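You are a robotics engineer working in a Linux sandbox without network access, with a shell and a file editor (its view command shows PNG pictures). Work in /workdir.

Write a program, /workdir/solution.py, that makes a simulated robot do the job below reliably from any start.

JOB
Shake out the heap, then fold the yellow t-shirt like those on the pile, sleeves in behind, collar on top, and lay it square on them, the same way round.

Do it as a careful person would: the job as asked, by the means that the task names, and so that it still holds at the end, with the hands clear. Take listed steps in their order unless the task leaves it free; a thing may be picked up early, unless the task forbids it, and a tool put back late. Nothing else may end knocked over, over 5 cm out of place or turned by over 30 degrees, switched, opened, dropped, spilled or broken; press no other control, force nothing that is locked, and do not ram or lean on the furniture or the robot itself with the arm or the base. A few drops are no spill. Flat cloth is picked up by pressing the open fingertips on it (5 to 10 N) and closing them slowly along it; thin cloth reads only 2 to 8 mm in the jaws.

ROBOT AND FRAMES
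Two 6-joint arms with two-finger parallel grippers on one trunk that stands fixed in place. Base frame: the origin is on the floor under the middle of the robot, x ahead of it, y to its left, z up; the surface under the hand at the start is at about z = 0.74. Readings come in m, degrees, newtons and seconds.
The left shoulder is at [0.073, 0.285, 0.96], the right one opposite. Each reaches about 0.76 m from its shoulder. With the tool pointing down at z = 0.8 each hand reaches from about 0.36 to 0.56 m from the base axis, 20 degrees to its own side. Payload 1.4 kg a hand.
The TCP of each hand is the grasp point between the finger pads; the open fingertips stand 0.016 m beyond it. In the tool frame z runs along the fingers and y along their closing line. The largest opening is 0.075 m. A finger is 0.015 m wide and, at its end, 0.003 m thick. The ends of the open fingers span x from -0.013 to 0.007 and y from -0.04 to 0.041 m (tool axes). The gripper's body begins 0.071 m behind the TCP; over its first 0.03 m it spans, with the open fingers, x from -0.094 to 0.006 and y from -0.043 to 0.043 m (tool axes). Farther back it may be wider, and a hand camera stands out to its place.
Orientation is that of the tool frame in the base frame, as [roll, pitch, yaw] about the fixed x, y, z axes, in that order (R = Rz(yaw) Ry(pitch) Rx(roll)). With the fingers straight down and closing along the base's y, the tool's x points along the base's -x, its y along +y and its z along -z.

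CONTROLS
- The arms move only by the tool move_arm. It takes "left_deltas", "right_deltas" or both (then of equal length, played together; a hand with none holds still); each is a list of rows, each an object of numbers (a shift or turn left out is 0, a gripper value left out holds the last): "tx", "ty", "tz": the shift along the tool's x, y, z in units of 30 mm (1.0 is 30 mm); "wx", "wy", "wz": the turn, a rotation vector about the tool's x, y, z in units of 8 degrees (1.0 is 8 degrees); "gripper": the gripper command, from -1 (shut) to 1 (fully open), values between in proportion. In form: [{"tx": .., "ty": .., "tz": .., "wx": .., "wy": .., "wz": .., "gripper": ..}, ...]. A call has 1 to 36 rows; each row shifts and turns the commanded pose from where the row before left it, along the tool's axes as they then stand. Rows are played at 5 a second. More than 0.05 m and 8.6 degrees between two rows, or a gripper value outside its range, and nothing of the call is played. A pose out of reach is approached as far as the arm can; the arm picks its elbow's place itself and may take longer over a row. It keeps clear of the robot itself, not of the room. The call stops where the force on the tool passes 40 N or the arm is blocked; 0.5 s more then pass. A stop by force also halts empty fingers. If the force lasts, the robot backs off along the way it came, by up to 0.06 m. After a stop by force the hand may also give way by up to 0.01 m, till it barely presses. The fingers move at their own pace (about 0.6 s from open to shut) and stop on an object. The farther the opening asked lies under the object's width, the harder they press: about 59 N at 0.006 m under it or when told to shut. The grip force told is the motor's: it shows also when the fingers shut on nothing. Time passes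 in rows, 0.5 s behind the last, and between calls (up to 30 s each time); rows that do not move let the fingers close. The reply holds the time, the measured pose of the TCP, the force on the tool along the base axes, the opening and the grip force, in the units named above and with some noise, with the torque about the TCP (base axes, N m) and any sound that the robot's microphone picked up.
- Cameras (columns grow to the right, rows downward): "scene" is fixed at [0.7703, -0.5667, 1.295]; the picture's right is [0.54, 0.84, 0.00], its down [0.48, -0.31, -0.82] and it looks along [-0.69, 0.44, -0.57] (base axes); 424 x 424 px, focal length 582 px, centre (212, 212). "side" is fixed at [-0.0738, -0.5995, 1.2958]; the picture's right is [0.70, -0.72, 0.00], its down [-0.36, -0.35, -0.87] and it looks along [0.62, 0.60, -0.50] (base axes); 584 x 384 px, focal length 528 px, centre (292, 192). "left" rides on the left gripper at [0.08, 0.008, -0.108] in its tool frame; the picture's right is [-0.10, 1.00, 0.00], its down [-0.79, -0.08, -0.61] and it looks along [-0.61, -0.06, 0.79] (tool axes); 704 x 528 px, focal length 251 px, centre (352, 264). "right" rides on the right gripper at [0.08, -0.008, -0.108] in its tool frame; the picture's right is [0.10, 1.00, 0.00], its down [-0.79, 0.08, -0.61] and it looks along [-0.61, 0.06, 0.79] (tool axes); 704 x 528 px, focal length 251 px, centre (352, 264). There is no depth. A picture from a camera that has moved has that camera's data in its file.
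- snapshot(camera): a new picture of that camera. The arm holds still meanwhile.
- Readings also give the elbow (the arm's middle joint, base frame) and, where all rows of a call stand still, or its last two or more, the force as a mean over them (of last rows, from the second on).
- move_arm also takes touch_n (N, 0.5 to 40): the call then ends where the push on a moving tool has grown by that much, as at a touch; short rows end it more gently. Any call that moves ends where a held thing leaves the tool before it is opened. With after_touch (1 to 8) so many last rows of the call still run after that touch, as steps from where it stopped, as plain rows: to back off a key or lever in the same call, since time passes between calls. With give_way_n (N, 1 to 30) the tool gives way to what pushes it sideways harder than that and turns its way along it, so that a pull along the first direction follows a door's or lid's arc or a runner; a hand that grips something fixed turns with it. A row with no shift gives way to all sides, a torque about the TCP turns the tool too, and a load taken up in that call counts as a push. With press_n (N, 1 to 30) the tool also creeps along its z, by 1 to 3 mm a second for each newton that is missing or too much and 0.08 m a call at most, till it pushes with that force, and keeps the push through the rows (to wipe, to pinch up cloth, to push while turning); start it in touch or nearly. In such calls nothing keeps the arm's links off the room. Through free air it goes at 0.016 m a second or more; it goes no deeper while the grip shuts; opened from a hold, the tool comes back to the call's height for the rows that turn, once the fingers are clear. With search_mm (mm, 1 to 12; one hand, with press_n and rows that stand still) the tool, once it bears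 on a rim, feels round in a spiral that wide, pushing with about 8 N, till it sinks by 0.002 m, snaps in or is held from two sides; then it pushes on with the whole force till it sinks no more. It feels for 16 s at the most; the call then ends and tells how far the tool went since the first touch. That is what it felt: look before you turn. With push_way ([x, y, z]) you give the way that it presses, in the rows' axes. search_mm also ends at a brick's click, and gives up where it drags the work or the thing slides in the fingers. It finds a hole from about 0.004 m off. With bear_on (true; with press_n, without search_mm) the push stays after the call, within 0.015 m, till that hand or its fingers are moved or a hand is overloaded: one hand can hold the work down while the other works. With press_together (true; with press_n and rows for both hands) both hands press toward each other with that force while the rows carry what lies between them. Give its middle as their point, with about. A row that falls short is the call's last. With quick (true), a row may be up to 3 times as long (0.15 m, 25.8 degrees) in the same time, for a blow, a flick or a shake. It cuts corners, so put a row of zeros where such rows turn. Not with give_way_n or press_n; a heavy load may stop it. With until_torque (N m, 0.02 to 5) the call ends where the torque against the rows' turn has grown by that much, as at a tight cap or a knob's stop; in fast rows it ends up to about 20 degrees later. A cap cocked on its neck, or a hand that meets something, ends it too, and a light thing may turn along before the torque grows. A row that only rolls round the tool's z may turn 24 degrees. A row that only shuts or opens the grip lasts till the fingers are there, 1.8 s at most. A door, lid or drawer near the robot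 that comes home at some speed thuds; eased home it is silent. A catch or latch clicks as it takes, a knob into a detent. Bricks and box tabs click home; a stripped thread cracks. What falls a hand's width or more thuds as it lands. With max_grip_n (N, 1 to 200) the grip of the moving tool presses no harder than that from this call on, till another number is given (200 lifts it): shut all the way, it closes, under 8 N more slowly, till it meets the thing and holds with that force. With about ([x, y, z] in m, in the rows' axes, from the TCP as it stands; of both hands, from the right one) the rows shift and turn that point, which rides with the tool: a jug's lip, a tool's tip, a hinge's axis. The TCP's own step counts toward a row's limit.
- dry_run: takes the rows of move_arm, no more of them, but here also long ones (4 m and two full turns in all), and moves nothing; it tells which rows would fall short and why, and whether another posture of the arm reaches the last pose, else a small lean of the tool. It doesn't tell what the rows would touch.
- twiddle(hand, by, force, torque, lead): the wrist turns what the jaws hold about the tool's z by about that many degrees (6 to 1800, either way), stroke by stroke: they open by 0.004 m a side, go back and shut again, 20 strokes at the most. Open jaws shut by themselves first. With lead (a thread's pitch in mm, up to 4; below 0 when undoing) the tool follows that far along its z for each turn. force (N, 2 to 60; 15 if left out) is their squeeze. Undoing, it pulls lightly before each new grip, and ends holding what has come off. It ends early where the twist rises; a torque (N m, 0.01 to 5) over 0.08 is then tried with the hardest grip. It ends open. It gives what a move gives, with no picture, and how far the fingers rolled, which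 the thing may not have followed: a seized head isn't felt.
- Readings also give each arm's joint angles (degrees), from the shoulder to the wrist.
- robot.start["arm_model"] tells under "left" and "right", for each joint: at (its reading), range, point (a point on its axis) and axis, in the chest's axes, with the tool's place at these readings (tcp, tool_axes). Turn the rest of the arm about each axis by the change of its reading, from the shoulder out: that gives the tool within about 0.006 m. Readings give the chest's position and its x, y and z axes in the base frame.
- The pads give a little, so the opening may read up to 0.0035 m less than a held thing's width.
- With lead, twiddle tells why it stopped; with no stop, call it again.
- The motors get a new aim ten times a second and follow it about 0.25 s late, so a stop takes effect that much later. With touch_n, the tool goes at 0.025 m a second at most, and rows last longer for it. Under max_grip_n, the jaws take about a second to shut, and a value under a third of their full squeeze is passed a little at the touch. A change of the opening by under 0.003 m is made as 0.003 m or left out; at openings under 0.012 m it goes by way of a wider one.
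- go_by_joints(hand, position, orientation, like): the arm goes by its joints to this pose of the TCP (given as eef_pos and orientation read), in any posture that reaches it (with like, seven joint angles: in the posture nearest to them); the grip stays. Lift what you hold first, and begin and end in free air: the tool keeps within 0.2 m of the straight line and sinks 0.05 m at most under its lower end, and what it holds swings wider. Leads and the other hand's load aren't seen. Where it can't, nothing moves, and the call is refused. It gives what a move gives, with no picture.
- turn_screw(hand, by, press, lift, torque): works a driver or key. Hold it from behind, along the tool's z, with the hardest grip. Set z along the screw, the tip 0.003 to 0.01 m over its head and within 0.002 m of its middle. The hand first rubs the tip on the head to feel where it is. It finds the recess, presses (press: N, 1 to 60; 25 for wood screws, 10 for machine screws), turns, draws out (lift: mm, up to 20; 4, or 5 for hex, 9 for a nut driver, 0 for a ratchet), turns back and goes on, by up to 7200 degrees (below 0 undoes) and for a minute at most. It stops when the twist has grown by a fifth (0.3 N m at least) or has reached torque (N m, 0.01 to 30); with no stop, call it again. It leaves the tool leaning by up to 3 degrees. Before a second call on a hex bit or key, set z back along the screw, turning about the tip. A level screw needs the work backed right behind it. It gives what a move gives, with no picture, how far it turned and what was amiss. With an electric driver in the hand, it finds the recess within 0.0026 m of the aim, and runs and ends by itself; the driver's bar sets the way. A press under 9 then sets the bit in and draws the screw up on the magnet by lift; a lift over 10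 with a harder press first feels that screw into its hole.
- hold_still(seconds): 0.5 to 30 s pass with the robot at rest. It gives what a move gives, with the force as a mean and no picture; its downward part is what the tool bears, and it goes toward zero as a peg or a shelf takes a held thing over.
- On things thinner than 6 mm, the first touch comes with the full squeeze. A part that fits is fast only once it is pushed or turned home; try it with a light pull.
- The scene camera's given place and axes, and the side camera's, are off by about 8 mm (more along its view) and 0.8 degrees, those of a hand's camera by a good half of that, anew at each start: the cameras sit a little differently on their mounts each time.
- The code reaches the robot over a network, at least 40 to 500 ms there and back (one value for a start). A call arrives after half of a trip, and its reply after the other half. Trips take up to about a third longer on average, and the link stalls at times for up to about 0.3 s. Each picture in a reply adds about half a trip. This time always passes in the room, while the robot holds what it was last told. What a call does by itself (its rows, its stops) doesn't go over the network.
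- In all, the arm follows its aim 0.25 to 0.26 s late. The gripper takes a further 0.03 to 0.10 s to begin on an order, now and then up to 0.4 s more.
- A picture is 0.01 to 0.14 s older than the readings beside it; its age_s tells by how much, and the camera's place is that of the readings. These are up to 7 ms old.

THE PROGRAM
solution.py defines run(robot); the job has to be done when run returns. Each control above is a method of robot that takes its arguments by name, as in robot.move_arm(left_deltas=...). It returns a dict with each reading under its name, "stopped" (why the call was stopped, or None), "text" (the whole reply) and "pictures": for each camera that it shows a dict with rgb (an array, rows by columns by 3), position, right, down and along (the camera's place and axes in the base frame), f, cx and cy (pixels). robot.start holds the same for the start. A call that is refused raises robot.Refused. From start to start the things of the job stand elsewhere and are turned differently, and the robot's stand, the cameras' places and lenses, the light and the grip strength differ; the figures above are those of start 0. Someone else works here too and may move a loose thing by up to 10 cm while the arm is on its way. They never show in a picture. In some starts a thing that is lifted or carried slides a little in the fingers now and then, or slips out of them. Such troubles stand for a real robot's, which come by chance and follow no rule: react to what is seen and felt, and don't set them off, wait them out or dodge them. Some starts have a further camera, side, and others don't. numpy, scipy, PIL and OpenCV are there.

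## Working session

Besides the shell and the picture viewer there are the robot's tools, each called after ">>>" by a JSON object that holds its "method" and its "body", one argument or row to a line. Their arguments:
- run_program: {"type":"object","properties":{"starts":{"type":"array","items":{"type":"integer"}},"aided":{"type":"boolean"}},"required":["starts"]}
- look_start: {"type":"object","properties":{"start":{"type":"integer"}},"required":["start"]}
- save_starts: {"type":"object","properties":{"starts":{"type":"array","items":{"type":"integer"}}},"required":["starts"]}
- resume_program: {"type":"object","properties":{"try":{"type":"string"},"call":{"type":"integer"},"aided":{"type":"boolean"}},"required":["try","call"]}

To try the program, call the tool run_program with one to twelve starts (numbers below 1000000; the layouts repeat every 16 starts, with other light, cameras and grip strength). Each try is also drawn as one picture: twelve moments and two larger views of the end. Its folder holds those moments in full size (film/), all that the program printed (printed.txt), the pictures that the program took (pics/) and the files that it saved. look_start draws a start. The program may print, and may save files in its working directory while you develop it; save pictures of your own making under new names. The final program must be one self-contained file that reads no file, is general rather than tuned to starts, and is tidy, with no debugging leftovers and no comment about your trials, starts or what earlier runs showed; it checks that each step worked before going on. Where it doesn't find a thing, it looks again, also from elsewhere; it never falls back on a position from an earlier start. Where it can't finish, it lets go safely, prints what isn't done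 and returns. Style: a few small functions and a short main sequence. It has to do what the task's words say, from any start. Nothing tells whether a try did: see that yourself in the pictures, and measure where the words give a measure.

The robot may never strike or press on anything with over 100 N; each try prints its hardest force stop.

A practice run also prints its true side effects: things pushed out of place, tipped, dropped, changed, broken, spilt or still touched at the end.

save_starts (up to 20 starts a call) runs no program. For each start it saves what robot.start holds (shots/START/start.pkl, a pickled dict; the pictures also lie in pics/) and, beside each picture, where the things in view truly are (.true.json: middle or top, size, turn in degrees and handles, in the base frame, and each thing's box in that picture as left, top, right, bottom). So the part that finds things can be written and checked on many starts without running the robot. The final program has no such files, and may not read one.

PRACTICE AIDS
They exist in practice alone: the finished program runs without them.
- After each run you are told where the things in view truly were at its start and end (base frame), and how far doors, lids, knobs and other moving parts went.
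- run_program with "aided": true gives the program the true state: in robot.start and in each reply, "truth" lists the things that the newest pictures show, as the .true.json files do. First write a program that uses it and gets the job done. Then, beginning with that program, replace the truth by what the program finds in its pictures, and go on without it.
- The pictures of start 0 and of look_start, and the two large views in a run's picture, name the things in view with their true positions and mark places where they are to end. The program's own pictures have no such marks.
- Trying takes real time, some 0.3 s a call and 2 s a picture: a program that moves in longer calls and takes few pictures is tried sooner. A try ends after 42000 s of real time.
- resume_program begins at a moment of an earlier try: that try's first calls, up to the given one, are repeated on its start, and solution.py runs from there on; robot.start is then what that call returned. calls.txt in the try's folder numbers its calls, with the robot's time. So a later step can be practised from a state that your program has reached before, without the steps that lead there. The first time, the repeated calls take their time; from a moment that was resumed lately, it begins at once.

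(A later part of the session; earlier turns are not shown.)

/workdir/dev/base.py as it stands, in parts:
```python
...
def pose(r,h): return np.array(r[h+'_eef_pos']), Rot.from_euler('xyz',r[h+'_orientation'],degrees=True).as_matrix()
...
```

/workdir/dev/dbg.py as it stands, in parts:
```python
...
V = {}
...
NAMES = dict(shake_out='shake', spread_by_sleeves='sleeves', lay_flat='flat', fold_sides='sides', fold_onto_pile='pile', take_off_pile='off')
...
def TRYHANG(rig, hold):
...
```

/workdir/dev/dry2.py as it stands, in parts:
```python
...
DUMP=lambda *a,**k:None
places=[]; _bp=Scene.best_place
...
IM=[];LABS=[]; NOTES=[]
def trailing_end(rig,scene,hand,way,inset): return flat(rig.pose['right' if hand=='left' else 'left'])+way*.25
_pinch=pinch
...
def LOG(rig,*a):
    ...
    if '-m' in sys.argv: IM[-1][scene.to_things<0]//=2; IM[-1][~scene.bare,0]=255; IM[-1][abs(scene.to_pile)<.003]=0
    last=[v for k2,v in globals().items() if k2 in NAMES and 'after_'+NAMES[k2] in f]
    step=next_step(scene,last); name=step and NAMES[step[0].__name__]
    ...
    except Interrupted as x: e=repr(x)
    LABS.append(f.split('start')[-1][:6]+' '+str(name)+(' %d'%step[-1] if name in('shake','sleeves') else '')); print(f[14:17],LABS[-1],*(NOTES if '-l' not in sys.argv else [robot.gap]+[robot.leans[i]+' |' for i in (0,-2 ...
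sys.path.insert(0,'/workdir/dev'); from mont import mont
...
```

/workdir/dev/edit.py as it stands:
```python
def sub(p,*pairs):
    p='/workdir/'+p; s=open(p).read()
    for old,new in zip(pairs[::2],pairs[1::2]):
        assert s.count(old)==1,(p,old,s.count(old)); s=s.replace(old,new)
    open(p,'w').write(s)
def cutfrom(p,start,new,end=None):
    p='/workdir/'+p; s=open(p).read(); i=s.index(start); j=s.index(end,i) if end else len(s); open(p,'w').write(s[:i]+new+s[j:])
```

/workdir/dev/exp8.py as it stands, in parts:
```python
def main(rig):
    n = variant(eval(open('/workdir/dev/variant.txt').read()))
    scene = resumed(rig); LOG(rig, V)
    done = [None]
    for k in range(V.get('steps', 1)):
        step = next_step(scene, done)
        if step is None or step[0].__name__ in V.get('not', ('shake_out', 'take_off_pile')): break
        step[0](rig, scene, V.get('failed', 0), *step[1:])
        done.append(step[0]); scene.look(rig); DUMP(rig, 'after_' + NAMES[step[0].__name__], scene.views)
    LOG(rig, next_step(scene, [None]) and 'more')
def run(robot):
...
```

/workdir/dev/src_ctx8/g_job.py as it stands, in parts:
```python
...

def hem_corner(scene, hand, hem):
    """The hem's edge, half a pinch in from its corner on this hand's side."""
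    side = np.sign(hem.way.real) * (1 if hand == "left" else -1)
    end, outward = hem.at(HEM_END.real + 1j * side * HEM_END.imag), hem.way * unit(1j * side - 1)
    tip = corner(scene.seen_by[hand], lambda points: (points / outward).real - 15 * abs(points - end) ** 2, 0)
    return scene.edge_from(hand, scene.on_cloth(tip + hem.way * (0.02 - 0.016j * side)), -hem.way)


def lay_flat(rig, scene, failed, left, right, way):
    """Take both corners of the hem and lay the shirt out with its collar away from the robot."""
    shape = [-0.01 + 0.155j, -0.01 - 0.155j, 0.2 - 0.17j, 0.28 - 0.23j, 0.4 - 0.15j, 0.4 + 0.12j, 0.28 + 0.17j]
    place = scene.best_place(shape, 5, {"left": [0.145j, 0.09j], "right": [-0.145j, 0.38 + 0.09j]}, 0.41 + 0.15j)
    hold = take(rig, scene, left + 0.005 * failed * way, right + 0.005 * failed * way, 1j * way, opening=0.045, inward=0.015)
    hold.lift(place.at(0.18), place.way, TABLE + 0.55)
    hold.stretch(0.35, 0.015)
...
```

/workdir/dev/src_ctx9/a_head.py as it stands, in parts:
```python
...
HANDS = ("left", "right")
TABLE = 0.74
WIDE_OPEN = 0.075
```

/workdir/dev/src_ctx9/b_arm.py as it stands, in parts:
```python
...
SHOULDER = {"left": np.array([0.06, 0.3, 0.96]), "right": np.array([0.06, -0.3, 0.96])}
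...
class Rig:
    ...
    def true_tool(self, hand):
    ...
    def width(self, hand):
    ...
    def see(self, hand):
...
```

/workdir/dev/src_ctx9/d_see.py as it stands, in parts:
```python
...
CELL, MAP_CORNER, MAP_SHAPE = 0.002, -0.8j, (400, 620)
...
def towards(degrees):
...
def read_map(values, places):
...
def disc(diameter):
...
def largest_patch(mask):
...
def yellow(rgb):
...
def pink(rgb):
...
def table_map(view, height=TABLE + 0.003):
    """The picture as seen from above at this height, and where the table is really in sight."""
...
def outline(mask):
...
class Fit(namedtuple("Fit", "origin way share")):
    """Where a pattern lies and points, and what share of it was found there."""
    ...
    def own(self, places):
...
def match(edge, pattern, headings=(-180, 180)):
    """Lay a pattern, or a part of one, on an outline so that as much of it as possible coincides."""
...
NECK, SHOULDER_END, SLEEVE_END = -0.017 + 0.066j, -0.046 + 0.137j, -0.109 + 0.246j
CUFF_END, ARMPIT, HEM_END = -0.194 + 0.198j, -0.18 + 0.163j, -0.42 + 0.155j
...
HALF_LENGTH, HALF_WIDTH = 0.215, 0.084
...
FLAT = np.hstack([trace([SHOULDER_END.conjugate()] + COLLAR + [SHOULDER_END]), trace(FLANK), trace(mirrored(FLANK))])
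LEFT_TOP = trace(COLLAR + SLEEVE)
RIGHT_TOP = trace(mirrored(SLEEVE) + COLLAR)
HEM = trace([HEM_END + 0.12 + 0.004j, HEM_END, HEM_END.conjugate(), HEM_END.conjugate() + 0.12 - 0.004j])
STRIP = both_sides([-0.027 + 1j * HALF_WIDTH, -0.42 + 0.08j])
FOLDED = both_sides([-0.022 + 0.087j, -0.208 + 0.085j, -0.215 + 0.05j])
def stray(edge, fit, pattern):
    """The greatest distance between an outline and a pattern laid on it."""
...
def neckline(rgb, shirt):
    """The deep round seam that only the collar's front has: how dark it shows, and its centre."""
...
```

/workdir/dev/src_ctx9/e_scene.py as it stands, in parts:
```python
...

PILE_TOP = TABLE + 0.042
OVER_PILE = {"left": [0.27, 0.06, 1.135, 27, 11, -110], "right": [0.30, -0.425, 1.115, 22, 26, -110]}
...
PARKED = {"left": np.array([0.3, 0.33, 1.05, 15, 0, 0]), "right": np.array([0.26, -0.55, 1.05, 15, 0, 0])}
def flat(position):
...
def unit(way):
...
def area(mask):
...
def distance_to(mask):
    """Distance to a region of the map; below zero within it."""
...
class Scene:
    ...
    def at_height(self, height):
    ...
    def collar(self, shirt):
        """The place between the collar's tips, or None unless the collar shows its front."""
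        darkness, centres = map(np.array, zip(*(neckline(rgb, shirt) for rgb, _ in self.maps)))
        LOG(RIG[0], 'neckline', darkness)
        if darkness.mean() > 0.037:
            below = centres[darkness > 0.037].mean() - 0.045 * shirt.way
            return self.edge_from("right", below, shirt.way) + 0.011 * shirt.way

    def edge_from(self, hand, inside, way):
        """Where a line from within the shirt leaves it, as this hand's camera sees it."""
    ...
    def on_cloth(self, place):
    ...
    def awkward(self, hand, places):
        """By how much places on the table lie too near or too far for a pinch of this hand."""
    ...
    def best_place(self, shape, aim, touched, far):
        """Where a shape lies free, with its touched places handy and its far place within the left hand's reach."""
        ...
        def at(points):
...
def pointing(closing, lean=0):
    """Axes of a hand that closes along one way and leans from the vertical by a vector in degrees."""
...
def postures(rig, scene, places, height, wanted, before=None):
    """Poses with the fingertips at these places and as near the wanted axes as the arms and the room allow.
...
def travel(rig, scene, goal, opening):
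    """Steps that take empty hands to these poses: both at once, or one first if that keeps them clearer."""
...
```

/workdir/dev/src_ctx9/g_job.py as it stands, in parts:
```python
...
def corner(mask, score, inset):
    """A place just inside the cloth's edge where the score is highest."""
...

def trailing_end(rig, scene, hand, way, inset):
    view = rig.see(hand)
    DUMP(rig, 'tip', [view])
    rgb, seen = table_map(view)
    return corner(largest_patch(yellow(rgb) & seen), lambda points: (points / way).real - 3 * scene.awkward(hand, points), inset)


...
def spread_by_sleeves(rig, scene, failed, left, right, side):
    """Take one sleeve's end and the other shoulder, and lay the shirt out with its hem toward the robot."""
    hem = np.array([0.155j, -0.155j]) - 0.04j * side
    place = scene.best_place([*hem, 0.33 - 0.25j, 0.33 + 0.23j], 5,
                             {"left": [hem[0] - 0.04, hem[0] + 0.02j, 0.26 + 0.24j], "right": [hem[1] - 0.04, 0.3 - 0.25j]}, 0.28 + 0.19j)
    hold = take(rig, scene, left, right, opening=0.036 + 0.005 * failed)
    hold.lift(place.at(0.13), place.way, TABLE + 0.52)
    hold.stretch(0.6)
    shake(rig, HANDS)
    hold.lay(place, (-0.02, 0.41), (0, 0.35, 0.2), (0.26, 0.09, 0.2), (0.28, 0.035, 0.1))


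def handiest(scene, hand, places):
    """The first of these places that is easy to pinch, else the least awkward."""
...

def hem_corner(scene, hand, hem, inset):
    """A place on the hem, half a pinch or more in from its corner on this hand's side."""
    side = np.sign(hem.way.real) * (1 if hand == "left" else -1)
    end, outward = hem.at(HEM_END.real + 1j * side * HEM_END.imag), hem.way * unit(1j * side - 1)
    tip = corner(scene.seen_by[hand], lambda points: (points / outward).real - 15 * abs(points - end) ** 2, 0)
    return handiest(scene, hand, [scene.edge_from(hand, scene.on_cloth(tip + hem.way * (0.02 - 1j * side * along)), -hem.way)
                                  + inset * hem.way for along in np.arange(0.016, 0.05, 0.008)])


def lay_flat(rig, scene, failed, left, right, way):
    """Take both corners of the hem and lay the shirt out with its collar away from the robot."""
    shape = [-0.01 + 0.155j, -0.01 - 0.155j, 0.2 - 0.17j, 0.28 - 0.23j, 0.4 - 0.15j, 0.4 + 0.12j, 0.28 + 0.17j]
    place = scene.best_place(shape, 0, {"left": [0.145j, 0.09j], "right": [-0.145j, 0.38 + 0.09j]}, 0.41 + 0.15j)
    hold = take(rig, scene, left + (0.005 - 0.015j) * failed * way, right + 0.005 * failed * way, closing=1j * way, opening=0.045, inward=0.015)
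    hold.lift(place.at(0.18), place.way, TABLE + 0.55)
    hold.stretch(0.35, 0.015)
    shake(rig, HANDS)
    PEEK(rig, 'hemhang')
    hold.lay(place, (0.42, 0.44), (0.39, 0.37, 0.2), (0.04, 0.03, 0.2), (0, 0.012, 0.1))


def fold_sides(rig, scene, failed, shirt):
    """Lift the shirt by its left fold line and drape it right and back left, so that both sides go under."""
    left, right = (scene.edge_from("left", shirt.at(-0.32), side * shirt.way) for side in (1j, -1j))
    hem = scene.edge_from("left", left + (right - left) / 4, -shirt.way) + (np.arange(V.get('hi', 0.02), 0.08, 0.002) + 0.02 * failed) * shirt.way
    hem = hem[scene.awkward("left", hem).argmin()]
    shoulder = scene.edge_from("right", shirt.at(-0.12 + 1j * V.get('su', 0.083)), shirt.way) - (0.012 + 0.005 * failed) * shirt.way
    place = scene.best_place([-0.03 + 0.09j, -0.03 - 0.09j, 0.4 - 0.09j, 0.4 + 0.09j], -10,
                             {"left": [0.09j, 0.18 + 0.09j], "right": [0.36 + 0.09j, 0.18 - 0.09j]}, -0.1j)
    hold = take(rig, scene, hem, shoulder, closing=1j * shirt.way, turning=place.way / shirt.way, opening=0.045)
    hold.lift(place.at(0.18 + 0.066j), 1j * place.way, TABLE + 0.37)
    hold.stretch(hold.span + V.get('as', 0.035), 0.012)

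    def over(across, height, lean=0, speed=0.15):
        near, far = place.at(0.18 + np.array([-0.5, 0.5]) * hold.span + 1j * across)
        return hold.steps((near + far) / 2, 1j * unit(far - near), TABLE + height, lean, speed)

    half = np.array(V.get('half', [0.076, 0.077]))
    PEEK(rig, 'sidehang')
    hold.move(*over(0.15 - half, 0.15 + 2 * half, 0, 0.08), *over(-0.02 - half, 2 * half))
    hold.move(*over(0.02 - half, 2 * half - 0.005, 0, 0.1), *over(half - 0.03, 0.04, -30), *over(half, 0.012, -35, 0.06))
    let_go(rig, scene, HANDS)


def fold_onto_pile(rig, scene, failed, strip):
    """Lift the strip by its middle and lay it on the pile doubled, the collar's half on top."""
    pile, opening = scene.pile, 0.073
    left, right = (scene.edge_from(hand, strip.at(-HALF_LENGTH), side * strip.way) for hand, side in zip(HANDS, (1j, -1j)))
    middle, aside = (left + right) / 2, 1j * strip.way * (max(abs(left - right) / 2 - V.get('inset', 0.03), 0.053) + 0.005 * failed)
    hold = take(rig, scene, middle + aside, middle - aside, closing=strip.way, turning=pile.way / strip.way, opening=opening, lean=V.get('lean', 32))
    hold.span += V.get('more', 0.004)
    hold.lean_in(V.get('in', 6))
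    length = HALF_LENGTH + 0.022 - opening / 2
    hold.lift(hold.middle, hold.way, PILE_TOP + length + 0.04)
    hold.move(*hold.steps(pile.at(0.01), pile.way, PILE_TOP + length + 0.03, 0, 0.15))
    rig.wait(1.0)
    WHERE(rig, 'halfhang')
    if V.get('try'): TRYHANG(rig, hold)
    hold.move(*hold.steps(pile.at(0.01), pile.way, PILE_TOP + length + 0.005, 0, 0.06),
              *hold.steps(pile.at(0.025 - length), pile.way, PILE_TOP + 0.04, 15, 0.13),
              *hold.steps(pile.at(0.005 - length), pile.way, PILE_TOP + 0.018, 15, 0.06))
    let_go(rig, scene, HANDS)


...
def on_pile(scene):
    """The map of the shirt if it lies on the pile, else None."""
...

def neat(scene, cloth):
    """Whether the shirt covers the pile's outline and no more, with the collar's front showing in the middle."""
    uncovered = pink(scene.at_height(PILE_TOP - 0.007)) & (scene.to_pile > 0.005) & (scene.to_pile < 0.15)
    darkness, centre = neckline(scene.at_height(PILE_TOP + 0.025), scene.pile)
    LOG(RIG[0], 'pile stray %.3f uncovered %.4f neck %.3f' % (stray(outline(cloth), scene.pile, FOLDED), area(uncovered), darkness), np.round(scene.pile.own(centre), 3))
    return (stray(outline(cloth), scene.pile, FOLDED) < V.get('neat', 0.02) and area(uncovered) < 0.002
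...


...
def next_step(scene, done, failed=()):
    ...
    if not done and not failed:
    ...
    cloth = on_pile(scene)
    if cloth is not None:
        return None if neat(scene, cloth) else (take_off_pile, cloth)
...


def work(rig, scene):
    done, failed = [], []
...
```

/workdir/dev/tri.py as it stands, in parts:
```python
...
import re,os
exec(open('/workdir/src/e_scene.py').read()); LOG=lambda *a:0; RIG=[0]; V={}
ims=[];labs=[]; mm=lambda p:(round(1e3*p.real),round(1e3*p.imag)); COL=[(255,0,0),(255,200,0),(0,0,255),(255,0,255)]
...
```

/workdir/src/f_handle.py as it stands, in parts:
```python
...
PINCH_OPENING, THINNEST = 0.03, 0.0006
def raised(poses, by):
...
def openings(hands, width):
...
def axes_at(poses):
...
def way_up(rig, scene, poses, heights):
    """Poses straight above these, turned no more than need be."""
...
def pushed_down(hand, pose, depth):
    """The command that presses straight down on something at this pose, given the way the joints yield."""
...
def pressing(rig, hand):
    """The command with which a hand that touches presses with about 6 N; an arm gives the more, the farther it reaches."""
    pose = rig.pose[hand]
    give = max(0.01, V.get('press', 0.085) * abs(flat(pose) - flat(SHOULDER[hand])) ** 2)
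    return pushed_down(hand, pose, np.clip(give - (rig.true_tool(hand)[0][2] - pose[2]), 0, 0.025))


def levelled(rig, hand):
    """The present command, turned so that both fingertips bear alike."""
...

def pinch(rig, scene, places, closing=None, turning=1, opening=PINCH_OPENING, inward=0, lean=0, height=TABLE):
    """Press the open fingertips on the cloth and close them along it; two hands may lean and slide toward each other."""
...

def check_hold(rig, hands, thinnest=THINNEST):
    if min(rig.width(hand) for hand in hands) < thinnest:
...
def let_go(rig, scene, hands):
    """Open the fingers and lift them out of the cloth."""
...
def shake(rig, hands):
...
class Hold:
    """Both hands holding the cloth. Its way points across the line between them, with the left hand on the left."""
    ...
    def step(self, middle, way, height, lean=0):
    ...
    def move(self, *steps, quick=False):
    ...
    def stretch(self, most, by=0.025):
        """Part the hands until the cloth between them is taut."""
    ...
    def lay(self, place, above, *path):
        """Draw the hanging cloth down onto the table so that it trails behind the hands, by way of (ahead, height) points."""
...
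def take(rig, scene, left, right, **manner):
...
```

```bash
cd /workdir; grep -E "level|shut|where|pile" runs/045*/log.txt | cut -c1-200; python3 dev/neat.py 045; python3 dev/tri.py 044 045 -k=pile -w=480; python3 - <<'EOF'
import cv2,glob,numpy as np
a=cv2.imread('/workdir/dev/m1.png'); ims=[a]
for f in sorted(glob.glob('/workdir/runs/045*/p*reopened_*.jpg')):
    if 'side' in f: continue
    i=cv2.imread(f); ims.append(cv2.resize(i,(i.shape[1]*a.shape[0]//i.shape[0],a.shape[0])))
o=np.hstack(ims); cv2.imwrite('/workdir/dev/m1.png',cv2.resize(o,None,fx=1900/o.shape[1],fy=1900/o.shape[1],interpolation=cv2.INTER_AREA))
EOF
```

```text
 281.4    37 level {'left': ((0.7), 6.7), 'right': ((0.1), 6.0)}
 282.2    46 level2 {'left': ((0.1), 5.7), 'right': ((0.1), 6.3)}
 304.6   278 shut [('left', 0.0053), ('right', 0.0061)]
 321.4   438 where reopened span 95 dz 3 neck (194,6,-4) own (-213,28,-4) (-206,-21,-4) (74,38,-2) (104,-41,0)
 345.9   821 shut [('left', 0.0065), ('right', 0.0068)]
 353.0  1069 where halfhang span 105 dz -5 neck (18,-5,-178) own (-15,71,-188) (-14,-32,-179) (-8,57,-99) (2,-57,-107)
 374.1  1206 d02_after_pile call 21 open 0.26 own [[0.432, 0.142, 0.793], [0.422, 0.032, 0.787], [0.382, 0.141, 0.796], [0.38, 0.023, 0.806]] neck [0.446, 0.057, 0.783] top 0.826
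 374.1  1207 pile stray 0.018 uncovered 0.0000 neck 0.086 (-0.012-0.01j)
43/02 far 102 near 117 left 103 right 89  L 220 W 192 fill 0.86 out 11 stray 16 neck 84 (-11,-11) pink 0 {'top_z': 0.826, 'lies_open': 0.26}
044 43 d01 pile 6.3/7.2 W185 fill0.88 low784 top 0.828 mid (-20,-1) neck (90,-11) [(-106,-78),(93,-78),(83,87),(-111,79)] fit (107,0) 0
045 43 d02 pile 6.5/6.8 W193 fill0.87 low787 top 0.826 mid (-19,2) neck (91,-13) [(-108,-79),(95,-82),(86,83),(-107,80)] fit (107,0) 0
```

View /workdir/dev/m1.png

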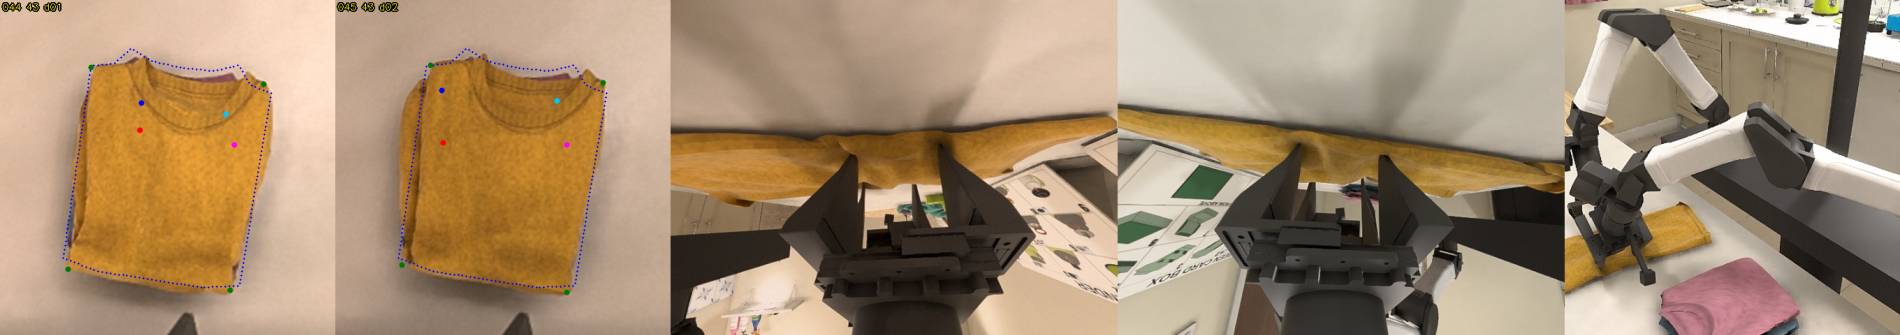

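```bash
cd /workdir && python3 - <<'EOF'
exec(open('dev/edit.py').read())
cutfrom('src/f_handle.py','def pinch(','''def gather(rig, slides, opening, thickness):
    """Close the pressed fingertips along the cloth; spread it out and try again if too few layers came with it."""
    pressed = {hand: levelled(rig, hand) for hand in slides}

    def closed_to(width):
        sliding = {hand: pressed[hand] + (1 - width / opening) * slides[hand] for hand in slides}
        return {**raised(sliding, 0.05 * width), **openings(slides, width), "rows": 2}

    for again in range(3):
        rig.move(*map(closed_to, [0.035, opening] if again else []), *map(closed_to, np.linspace(opening, 0.013, round(opening / 0.01))),
                 {**closed_to(0), "rows": 1}, {"rows": 2})
        LOG(rig, 'shut', [(h, rig.width(h)) for h in slides])
        if min(map(rig.width, slides)) >= thickness:
            return


def pinch(rig, scene, places, closing=None, turning=1, opening=PINCH_OPENING, inward=0, lean=0, height=TABLE, thickness=0):
    """Press the open fingertips on the cloth and close them along it; two hands may lean and slide toward each other."""
    wanted, ends, middle = {}, {}, np.mean(list(places.values()))
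    for hand, place in places.items():
        natural, to_other = 1j * unit(place - flat(SHOULDER[hand])), unit(middle - place + 1e-9)
        way = closing or natural
        wanted[hand] = pointing(way * np.sign((way * np.sqrt(turning + 0j) / natural).real), lean * to_other)
        ends[hand] = place + inward * to_other
    poses = raised(postures(rig, scene, places, height - 0.008, wanted), 0.008)
    shut = postures(rig, scene, ends, height, axes_at(poses), poses) if inward else poses
    top, *way_down = way_up(rig, scene, poses, (0.012, 0.04, 0.08, 0.12))[::-1]
    rig.move(*travel(rig, scene, top, opening), *way_down, {**{hand: pushed_down(hand, poses[hand], 0.009) for hand in places}, "rows": 2})
    LOG(rig, 'pressed', {h: (round((rig.true_tool(h)[0][2] - rig.pose[h][2]) * 1e3, 1), rig.reading[h + '_wrist_force'][2], poses[h].round(3).tolist()) for h in places})
    rig.move({hand: pressing(rig, hand) for hand in places})
    LOG(rig, 'level', {h: (round(73 * rig.true_tool(h)[1][2, 1], 1), rig.reading[h + '_wrist_force'][2]) for h in places})
    gather(rig, {hand: shut[hand] - poses[hand] for hand in places}, opening, thickness)
    rig.move(shut)
    check_hold(rig, places, 0.0012)


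''','def check_hold(')
cutfrom('src/g_job.py','def trailing_end(','''def trailing_end(rig, scene, hand, inset=0):
    view = rig.see(hand)
    if inset: DUMP(rig, 'tip', [view])
    rgb, seen = table_map(view)
    return corner(largest_patch(yellow(rgb) & seen), lambda points: points.imag - 3 * scene.awkward(hand, points), inset)


def take_trailing_end(rig, scene, hand):
    """Pinch the left end of the cloth."""
    above = {hand: rig.pose[hand], **openings([hand], WIDE_OPEN)}
    for inset in (0.018, 0.026, 0.035):
        try:
            return pinch(rig, scene, {hand: trailing_end(rig, scene, hand, inset)}, opening=inset + 0.016)
        except Empty:
            LOG(rig, 'again')
            let_go(rig, scene, [hand])
            rig.move(above)
    raise Empty


def hang_and_trail(rig, scene, y):
    """Shake the shirt from the right hand and draw it down to the right, so that its lowest point trails; return how long it hung."""
    rig.move(raised({"right": rig.pose["right"]}, 0.04), {"right": [0.37, y - 0.15, max(1.05, rig.pose["right"][2]), 25, 0, 0], "speed": 0.35},
             {"right": [0.35, y - 0.1, 1.385, 82, 0, 0], "speed": 0.4}, quick=True)
    shake(rig, ["right"])
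    rig.move({"right": [0.36, y, TABLE + 0.52, 60, 0, 0]},
             {"right": [0.34, y - 0.33, TABLE + 0.2, 30, 0, 0], "left": [0.27, y + 0.04, 0.985, 5, 0, 30], "left_opening": WIDE_OPEN})
    return 0.53 + trailing_end(rig, scene, "left").imag - y


def change_ends(rig, scene, y):
    """Let the right hand put down its end of the trailing cloth and take the other, which lies at this y."""
    rig.move({"right": [0.3, rig.pose["right"][1] - 0.1, TABLE + 0.08, 10, 0, 0], "left": PARKED["left"]})
    let_go(rig, scene, ["right"])
    rig.move({"right": [0.26, y - 0.08, 0.985, 5, 0, 0], "right_opening": WIDE_OPEN, "speed": 0.35}, quick=True)
    take_trailing_end(rig, scene, "right")


def shake_out(rig, scene, failed, sleeve):
    """Hang the shirt from a corner and take its lowest point, until the hands hold opposite corners; then spread it."""
    place = scene.best_place([0.25j, -0.25j, 0.3 - 0.17j, 0.3 + 0.17j], 10,
                             {"left": [0.22j, -0.03 + 0.18j, 0.28 + 0.12j], "right": -0.01 - 0.22j}, 0.32 + 0.22j)
    y = place.origin.imag + 0.17
    thin = 1 - cv2.blur(np.float32(scene.shirt), (41, 41))
    rig.move({"left": PARKED["left"]})
    first = corner(scene.shirt, lambda points: read_map(thin, points) - 4 * abs(points - (sleeve or points)) - 20 * scene.awkward("right", points)
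                   + 3 * failed * (points / towards(120 * failed)).real, 0.018)
    pinch(rig, scene, {"right": first}, opening=0.035)
    long_enough = 0.467
    for tries_left in range(5, -1, -1):
        length = hang_and_trail(rig, scene, y)
        LOG(rig, 'length', round(length, 3))
        if tries_left and length < long_enough:
            change_ends(rig, scene, y + length - 0.53)
            long_enough = 0.467
            continue
        take_trailing_end(rig, scene, "left")
        hold = Hold(rig, scene)
        hold.span = 0.38
        hold.move(*way_up(rig, scene, {"left": rig.pose["left"]}, (0.05, 0.1)), hold.step(place.at(0.16), place.way, TABLE + 0.46))
        hold.stretch(0.6)
        if hold.span > 0.48 or not tries_left:
            break
        rig.move({"right": [0.37, y - 0.15, 1.25, 50, 0, 0]}, {"left_opening": WIDE_OPEN, "rows": 1}, {"left": PARKED["left"]})
        long_enough += 0.04
    shake(rig, HANDS)
    hold.lay(place, (0.32, 0.39), (0.015, 0.08, 0.2), (0, 0.012, 0.1))


def spread_by_sleeves(rig, scene, failed, left, right):
    """Take the left sleeve's end and the other shoulder, and lay the shirt out with its hem toward the robot."""
    place = scene.best_place([0.115j, -0.195j, 0.33 - 0.25j, 0.33 + 0.23j], 5,
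                             {"left": [-0.04 + 0.115j, 0.145j, 0.26 + 0.24j], "right": [-0.04 - 0.195j, 0.3 - 0.25j]}, 0.28 + 0.19j)
''','    hold = take(rig, scene, left, right, opening=0.036')
cutfrom('src/g_job.py','def hem_corner(','''def hem_corner(scene, hand, hem):
    """A place on the hem, half a pinch or more in from its corner on this hand's side."""
    side = 1j if hand == "left" else -1j
    end, outward = hem.at(HEM_END.real + side * HEM_END.imag), hem.way * unit(side - 1)
    tip = corner(scene.seen_by[hand], lambda points: (points / outward).real - 15 * abs(points - end) ** 2, 0)
    return handiest(scene, hand, [scene.edge_from(hand, scene.on_cloth(tip + hem.way * (0.02 - side * along)), -hem.way)
                                  + 0.01 * hem.way for along in np.arange(0.016, 0.05, 0.008)])


def lay_flat(rig, scene, failed, left, right, way):
    """Take both corners of the hem and lay the shirt out with its collar away from the robot."""
    shape = [-0.01 + 0.155j, -0.01 - 0.155j, 0.2 - 0.17j, 0.28 - 0.23j, 0.39 - 0.15j, 0.425 - 0.08j, 0.425 + 0.08j, 0.28 + 0.17j]
    place = scene.best_place(shape, 0, {"left": [0.01 + 0.145j, 0.015 + 0.09j], "right": [0.01 - 0.145j, 0.38 + 0.09j]}, 0.41 + 0.15j)
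''','    hold = take(rig, scene, left + (0.005')
sub('src/g_job.py',"opening=opening, lean=V.get('lean', 32))","opening=opening, lean=32, thickness=0.0058)",
"pile.at(0.01), pile.way, PILE_TOP + length + 0.03","pile.at(0.015), pile.way, PILE_TOP + length + 0.03",
"pile.at(0.01), pile.way, PILE_TOP + length + 0.005","pile.at(0.015), pile.way, PILE_TOP + length + 0.005",
"pile.at(0.025 - length)","pile.at(0.031 - length)","pile.at(0.005 - length)","pile.at(0.011 - length)",
"    if V.get('try'): TRYHANG(rig, hold)\n","",
"V.get('inset', 0.03)","0.03","V.get('more', 0.004)","0.004","V.get('in', 6)","6","V.get('hi', 0.02)","0.02","V.get('su', 0.083)","0.083","V.get('as', 0.035)","0.035",
"V.get('half', [0.076, 0.077])","[0.076, 0.077]")
cutfrom('src/g_job.py','def neat(','''def neat(scene, cloth, leeway):
    """Whether the shirt has the pile's edges and size, with nothing sticking out and the collar's front in the middle."""
    edge = scene.pile.own(outline(cloth)[0]) + HALF_LENGTH / 2
    beyond = np.array([[edge.real.max(), edge.imag.max()], [-edge.real.min(), -edge.imag.min()]]) - PILE_SIZE / 2
    body = cv2.morphologyEx(np.uint8(cloth), cv2.MORPH_OPEN, disc(0.04)) > 0
    uncovered = pink(scene.at_height(PILE_TOP - 0.007)) & (scene.to_pile < 0.15)
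    darkness, centre = neckline(scene.at_height(PILE_TOP + 0.025), scene.pile)
    worst = max(abs(beyond).max(), abs(beyond.sum(0)).max(), abs(scene.pile.own(centre).imag), stray(outline(cloth), scene.pile, FOLDED) - 0.006)
    LOG(RIG[0], 'pile stray %.3f uncovered %.4f neck %.3f out %.3f' % (worst, area(uncovered), darkness, distance_to(body)[cloth].max()), np.round(scene.pile.own(centre), 3), beyond.ravel())
    return worst < leeway and distance_to(body)[cloth].max() < 0.015 and area(uncovered) < 0.002 and darkness > 0.037


def sleeve_grips(scene, top):
    """The handiest places at the end of the left sleeve and on the other shoulder."""
    lines = np.linspace(SLEEVE_END, CUFF_END, 6) - 0.005 - 0.016j, np.linspace(SHOULDER_END, NECK, 6)[:4].conj() - 0.017
    return [handiest(scene, hand, [scene.on_cloth(place) for place in top.at(line)]) for hand, line in zip(HANDS, lines)]


def handy(scene, grips):
    return all(scene.awkward(hand, place) < 0.05 for hand, place in zip(HANDS, grips))


def possible_steps(scene, done):
    """The steps that suit the way the shirt lies after those done since its shaking, the one nearest to the end first."""
    edge, spread = outline(scene.shirt), area(scene.shirt) > 0.105
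    strip, whole, hem = (match(edge, pattern, (-54, 55)) for pattern in (STRIP, FLAT, HEM))
    top = match(edge, LEFT_TOP, (-80, 40))
    LOG(RIG[0], 'area %.3f' % area(scene.shirt), *('%s %.2f %d' % (n, f.share, np.angle(f.way, deg=True)) for n, f in dict(whole=whole, near=hem, far=strip, top=top).items()), 'stray %.3f' % stray(edge, strip, STRIP))
    if stray(edge, strip, STRIP) < 0.03:
        yield fold_onto_pile, strip._replace(origin=scene.edge_from("right", strip.at(-0.1), strip.way) + 0.011 * strip.way)
    collar = spread and (scene.collar(whole) or scene.collar(hem)) or scene.collar(top)
    if collar and spread:
        off, tried = hem.own(collar), done.count(lay_flat) > 1
        LOG(RIG[0], 'own', np.round(off, 3))
        if abs(off.real) < (0.025 if tried else 0.012) and abs(off.imag) < 0.05 and min(whole.share, hem.share) > (0.65 if tried else 0.75):
            yield fold_sides, Fit(collar, unit(collar - hem.at(HEM_END.real)), 1)
    grips = [hem_corner(scene, hand, hem) for hand in HANDS]
    if (spread and collar or spread_by_sleeves in done[-2:] and area(scene.shirt) > 0.076) and hem.share > 0.6 and handy(scene, grips):
        yield lay_flat, *grips, hem.way
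    if collar and top.share > 0.6 and fold_sides not in done and spread_by_sleeves not in done[-1:] and handy(scene, sleeve_grips(scene, top)):
        yield spread_by_sleeves, *sleeve_grips(scene, top)
    best = max(whole, top, match(edge, RIGHT_TOP, (10, 100)), key=lambda fit: fit.share)
    yield shake_out, best.at(SLEEVE_END.conjugate() if collar and best.share > 0.7 and best in (whole, top) else SLEEVE_END)


def next_step(scene, done, failed=()):
    """The next step with its arguments, or None once the shirt lies square on the pile."""
    cloth = on_pile(scene)
    if cloth is not None and done:
        return None if neat(scene, cloth, 0.016 + 0.003 * min(done.count(fold_onto_pile), 3)) else (take_off_pile, cloth)
    since = list(itertools.takewhile(lambda step: step is not shake_out, done[::-1]))[::-1]
    if not done or take_off_pile in since:
        return shake_out, None
    return next(step for step in possible_steps(scene, since) if step[0] is shake_out or max(since.count(step[0]), failed.count(step[0])) < 3)


''','def work(')
sub('src/e_scene.py',"PILE_TOP = TABLE + 0.042","PILE_TOP, PILE_SIZE = TABLE + 0.042, np.array([0.229, 0.189])",
"darkness.mean() > 0.037","darkness.mean() > 0.033","centres[darkness > 0.037]","centres[darkness > 0.033]")
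sub('src/f_handle.py',"V.get('press', 0.085)","0.085")
sub('dev/dry2.py',"def trailing_end(rig,scene,hand,way,inset): return flat(rig.pose['right' if hand=='left' else 'left'])+way*.25",
"TE=[0]\ndef trailing_end(rig,scene,hand,inset=0):\n    TE[0]+=not inset\n    return flat(rig.pose['right'])+(.08+.08j if hand=='right' else .2j if TE[0]%6==1 else .31j)",
"last=[v for k2,v in globals().items() if k2 in NAMES and 'after_'+NAMES[k2] in f]",
"INV={b:globals()[a] for a,b in NAMES.items()}; last=[shake_out]+[INV[n] for g in sorted(glob.glob(os.path.dirname(f)+'/d*_after_*.pkl')) for n in [g[:-4].split('after_')[1]] if g<=f and n in INV]; TE[0]=0",
"+(' %d'%step[-1] if name in('shake','sleeves') else ''))",")\n    if name=='shake' and step[1]: c=(step[1]-MAP_CORNER)/CELL; cv2.circle(IM[-1],(int(c.imag),int(c.real)),7,(0,0,0),2)\n    pass")
sub('dev/exp8.py',"done = [None]","done = [shake_out]","next_step(scene, [None])","next_step(scene, done)")
EOF
./mk.sh exp10; export OMP_NUM_THREADS=1 OPENBLAS_NUM_THREADS=1; python3 dev/dry2.py -n runs/04[03]_*/d*after_shake.pkl | awk '{printf "%s %s %s | ",$2,$3,$16}'
```

```text
28/d04 shake 0.70 | 28/d07 shake 0.59 | 28/d10 shake 0.67 | 29/d04 sleeves 0.70 | 29/d08 shake 0.64 | 29/d11 shake 0.54 | 29/d14 sleeves 0.62 | 30/d04 sleeves 0.96 | 31/d05 sleeves 0.72 | 31/d13 shake 0.61 | 32/d04 sleeves 0.78 | 33/d04 shake 0.84 | 33/d07 shake 0.67 | 33/d10 sleeves 0.86 | 34/d04 sleeves 0.84 | 34/d09 shake 0.97 | 34/d12 sleeves 0.79 | 35/d04 sleeves 0.79 | 35/d12 shake 0.58 | 36/d04 sleeves 0.64 | 36/d08 shake 0.75 | 37/d04 sleeves 0.66 | 37/d12 shake 0.50 | 38/d04 shake 0.60 | 38/d12 sleeves 0.98 | 39/d04 shake 0.65 | 39/d07 sleeves 0.81 | 39/d10 shake 0.67 | 39/d13 shake 0.79 | 40/d04 shake 0.60 | 40/d08 shake 0.69 | 40/d11 shake 0.54 | 40/d14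 shake 0.55 | 40/d17 shake 0.54 | 41/d04 shake 0.73 | 41/d07 shake 0.63 | 41/d10 sleeves 0.86 | 41/d14 shake 0.67 | 42/d04 sleeves 0.90 | 42/d08 shake 0.54 | 42/d11 sleeves 0.79 | 42/d15 shake 0.45 | 43/d04 sleeves 0.85 | 43/d12 shake 0.58 | 43/d15 shake 0.60 | 44/d05 shake 0.68 | 44/d08 sleeves 0.87 | 44/d13 sleeves 0.85 | 45/d04 sleeves 0.86 | 45/d09 shake 0.66 | 45/d12 sleeves 0.61 | 45/d15 shake 0.68 | 46/d04 sleeves 0.90 | 46/d08 sleeves 0.92 | 47/d04 sleeves 0.94 | 47/d12 shake 0.61 | 48/d04 shake 0.70 | 48/d09 shake 0.62 | 48/d12 sleeves 0.86 | 49/d04 shake 0.70 | 49/d07 shake 0.65 | 49/d10 shake 0.72 | 49/d14 shake 0.52 | 50/d04 sleeves 0.81 | 50/d14 shake 0.53 | 51/d04 shake 0.70 | 
```

```bash
cd /workdir && python3 - <<'EOF'
exec(open('dev/edit.py').read())
sub('src/g_job.py',"if cloth is not None and done:","if cloth is not None:",
"    top = match(edge, LEFT_TOP, (-80, 40))\n","    top, other_top = match(edge, LEFT_TOP, (-80, 40)), match(edge, RIGHT_TOP, (10, 100))\n",
"or scene.collar(hem)) or scene.collar(top)","or scene.collar(hem)) or top.share > max(0.62, other_top.share - 0.12) and scene.collar(top)",
"if collar and top.share > 0.6 and","if collar and top.share > 0.62 and",
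"""    best = max(whole, top, match(edge, RIGHT_TOP, (10, 100)), key=lambda fit: fit.share)
    yield shake_out, best.at(SLEEVE_END.conjugate() if collar and best.share > 0.7 and best in (whole, top) else SLEEVE_END)""",
"""    yield shake_out, max(whole, top, other_top, key=lambda fit: fit.share).at(SLEEVE_END.conjugate() if collar else SLEEVE_END)""")
EOF
./mk.sh exp10; export OMP_NUM_THREADS=1 OPENBLAS_NUM_THREADS=1; (python3 dev/dry2.py -s runs/043_*/d01_after_None.pkl runs/040_start3[678]*/d01_after_None.pkl | cut -c1-230 > /tmp/a.txt &  python3 dev/dry2.py -n runs/04[03]_*/d*after_flat.pkl | awk '{printf "%s %s | ",$2,$3}'; python3 dev/dry2.py -n runs/04[0-5]_*/d*after_pile.pkl | cut -c1-130;  wait); cat /tmp/a.txt
```

```text
28/d12 flat | 29/d16 flat | 30/d06 sides | 31/d07 sides | 32/d06 sides | 33/d12 flat | 33/d15 sides | 34/d06 flat | 35/d06 sides | 36/d09 sleeves | 37/d06 sides | 38/d06 sides | 38/d14 sides | 41/d15 shake | 43/d06 sides | 43/d16 shake | 44/d10 flat | 45/d06 flat | 46/d10 sides | 47/d06 flat | 47/d14 flat | 48/d05 shake | 49/d11 shake | 50/d06 flat | 50/d15 shake | 51/d05 flat | 51/d07 sides | 040 30/d08 off pile stray 0.025 uncovered 0.0000 neck 0.066 out 0.007 (-0.004-0.024j) [-0.005  0.017 -0.001  0.008]   
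040 31/d09 off pile stray 0.020 uncovered 0.0011 neck 0.088 out 0.010 (-0.026-0.018j) [-0.011 -0.004 -0.001  0.018]   
040 32/d08 off pile stray 0.036 uncovered 0.0000 neck 0.068 out 0.006 (-0.003-0.036j) [0.001 0.005 0.002 0.022]   
040 35/d08 off pile stray 0.034 uncovered 0.0000 neck 0.063 out 0.007 (0.002-0.034j) [ 0.001  0.011 -0.004  0.009]   
040 36/d11 off pile stray 0.020 uncovered 0.0000 neck 0.089 out 0.006 (-0.001-0.003j) [-0.01   0.013  0.     0.007]   
040 37/d08 off pile stray 0.036 uncovered 0.0000 neck 0.056 out 0.007 (-0.021-0.036j) [-0.002  0.01  -0.001  0.015]   
040 38/d08 off pile stray 0.022 uncovered 0.0000 neck 0.086 out 0.008 (-0.018-0.022j) [ 0.006  0.006 -0.003  0.015]   
040 38/d16 off pile stray 0.050 uncovered 0.0000 neck 0.085 out 0.006 (-0.016-0.025j) [-0.002  0.021  0.     0.029]   
041 35/d01 None pile stray 0.016 uncovered 0.0000 neck 0.077 out 0.007 (0.008-0.016j) [-0.002  0.011 -0.004 -0.005]   
042 35/d01 None pile stray 0.010 uncovered 0.0000 neck 0.078 out 0.010 (-0.016-0.006j) [-0.006 -0.002  0.008 -0.002]   
043 43/d08 off pile stray 0.030 uncovered 0.0002 neck 0.087 out 0.008 (-0.016-0.03j) [-0.008  0.005  0.004  0.009]   
043 46/d12 None pile stray 0.012 uncovered 0.0000 neck 0.063 out 0.007 (-0.01+0.003j) [-0.004  0.005  0.008  0.007]   
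043 50/d08 off pile stray 0.025 uncovered 0.0000 neck 0.090 out 0.007 (0.003-0.018j) [ 0.014  0.004 -0.007  0.006]   
043 51/d09 None pile stray 0.015 uncovered 0.0000 neck 0.082 out 0.006 (-0.022+0j) [-0.013  0.013  0.001  0.001]   
044 43/d01 None pile stray 0.014 uncovered 0.0002 neck 0.096 out 0.006 (-0.015-0.01j) [-0.014 -0.004  0.006 -0.001]   
045 43/d02 None pile stray 0.012 uncovered 0.0000 neck 0.084 out 0.008 (-0.012-0.012j) [-0.012  0.009  0.003 -0.005]   
043 40/d01 shake area 0.023 whole 0.25 -38 near 0.40 -44 far 0.23 -46 top 0.41 -54 stray 0.291 cost 0.019  
043 41/d01 shake area 0.027 whole 0.30 -55 near 0.39 -34 far 0.22 7 top 0.43 -39 stray 0.227 cost 0.006  
043 42/d01 shake area 0.023 whole 0.28 -42 near 0.41 -43 far 0.23 -45 top 0.42 -55 stray 0.293 cost 0.013  
043 43/d01 shake area 0.027 whole 0.32 -49 near 0.42 -10 far 0.23 -10 top 0.50 -61 stray 0.245 cost 0.011  
043 44/d01 shake area 0.026 whole 0.32 -48 near 0.38 -59 far 0.25 14 top 0.46 -36 stray 0.216 cost 0.020  
043 45/d01 shake area 0.024 whole 0.23 -46 near 0.36 -37 far 0.28 50 top 0.44 -69 stray 0.226 cost 0.004  
043 46/d01 shake area 0.026 whole 0.29 -43 near 0.38 -41 far 0.25 72 top 0.52 -59 stray 0.232 cost 0.032  
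043 47/d01 shake area 0.026 whole 0.31 -44 near 0.39 -39 far 0.27 50 top 0.54 -72 stray 0.192 cost 0.024  
043 48/d01 shake area 0.025 whole 0.28 -48 near 0.37 -35 far 0.23 8 top 0.45 -40 stray 0.229 cost 0.014  
043 49/d01 shake area 0.027 whole 0.30 -60 near 0.38 -35 far 0.22 7 top 0.44 -41 stray 0.228 cost 0.005  
043 50/d01 shake area 0.024 whole 0.26 -51 near 0.39 -40 far 0.27 49 top 0.45 -72 stray 0.225 cost 0.043  
043 51/d01 shake area 0.027 whole 0.29 -50 near 0.38 -37 far 0.23 -1 top 0.45 -42 stray 0.240 cost 0.015  
040 36/d01 shake area 0.024 whole 0.26 -52 near 0.37 -39 far 0.27 50 top 0.44 -71 stray 0.228 cost 0.026  
040 37/d01 shake area 0.026 whole 0.31 -45 near 0.38 -37 far 0.28 52 top 0.48 -70 stray 0.197 cost 0.019  
040 38/d01 shake area 0.027 whole 0.33 -49 near 0.40 -10 far 0.22 -10 top 0.50 -61 stray 0.247 cost 0.008  
```

```bash
cd /workdir && export OMP_NUM_THREADS=1 OPENBLAS_NUM_THREADS=1; python3 dev/dry2.py runs/04[03]_*/d*after_sleeves.pkl | sed -E 's/area.*stray \S+//; s/neckline \[[^]]*\]//g' | cut -c1-200
```

```text
040 28/d11 flat   cost 0.054  
040 29/d05 flat   own (-0.071-0.03j) cost 0.053  
040 29/d15 flat   cost 0.042  
040 30/d05 flat  cost 0.006  
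040 31/d06 flat  cost 0.055  
040 32/d05 flat   cost 0.003  
040 33/d11 flat  cost 0.049  
040 33/d13 flat   own (-0.074-0.02j) strained False [0.238+0.008j 0.229-0.25j ] 0.732 274 3.4 cost 0.053  Interrupted('out of reach')
040 34/d05 flat   cost 0.017  
040 34/d13 shake    
040 35/d05 flat     own (-0.075-0.031j) cost 0.001  
040 35/d13 shake     
040 36/d05 shake    
040 37/d05 flat   cost 0.042  
040 38/d05 flat  cost 0.001  
040 38/d13 flat   cost 0.001  
043 40/d05 flat    cost 0.040  
043 41/d11 flat   own (-0.022-0.062j) cost 0.030  
043 42/d05 flat  cost 0.002  
043 42/d12 shake    
043 43/d05 flat  cost 0.001  
043 44/d09 flat   own (-0.057-0.028j) cost 0.024  
043 44/d15 flat     cost 0.020  
043 45/d05 flat  cost 0.038  
043 46/d05 flat   cost 0.007  
043 46/d09 flat  cost 0.007  
043 47/d05 flat   own (-0.089-0.052j) cost 0.024  
043 47/d13 flat   own (-0.054+0.028j) cost 0.044  
043 48/d06 shake    
043 48/d13 shake    
043 50/d05 flat  cost 0.015  
043 51/d06 flat   own (-0.038+0.01j) cost 0.002  
```

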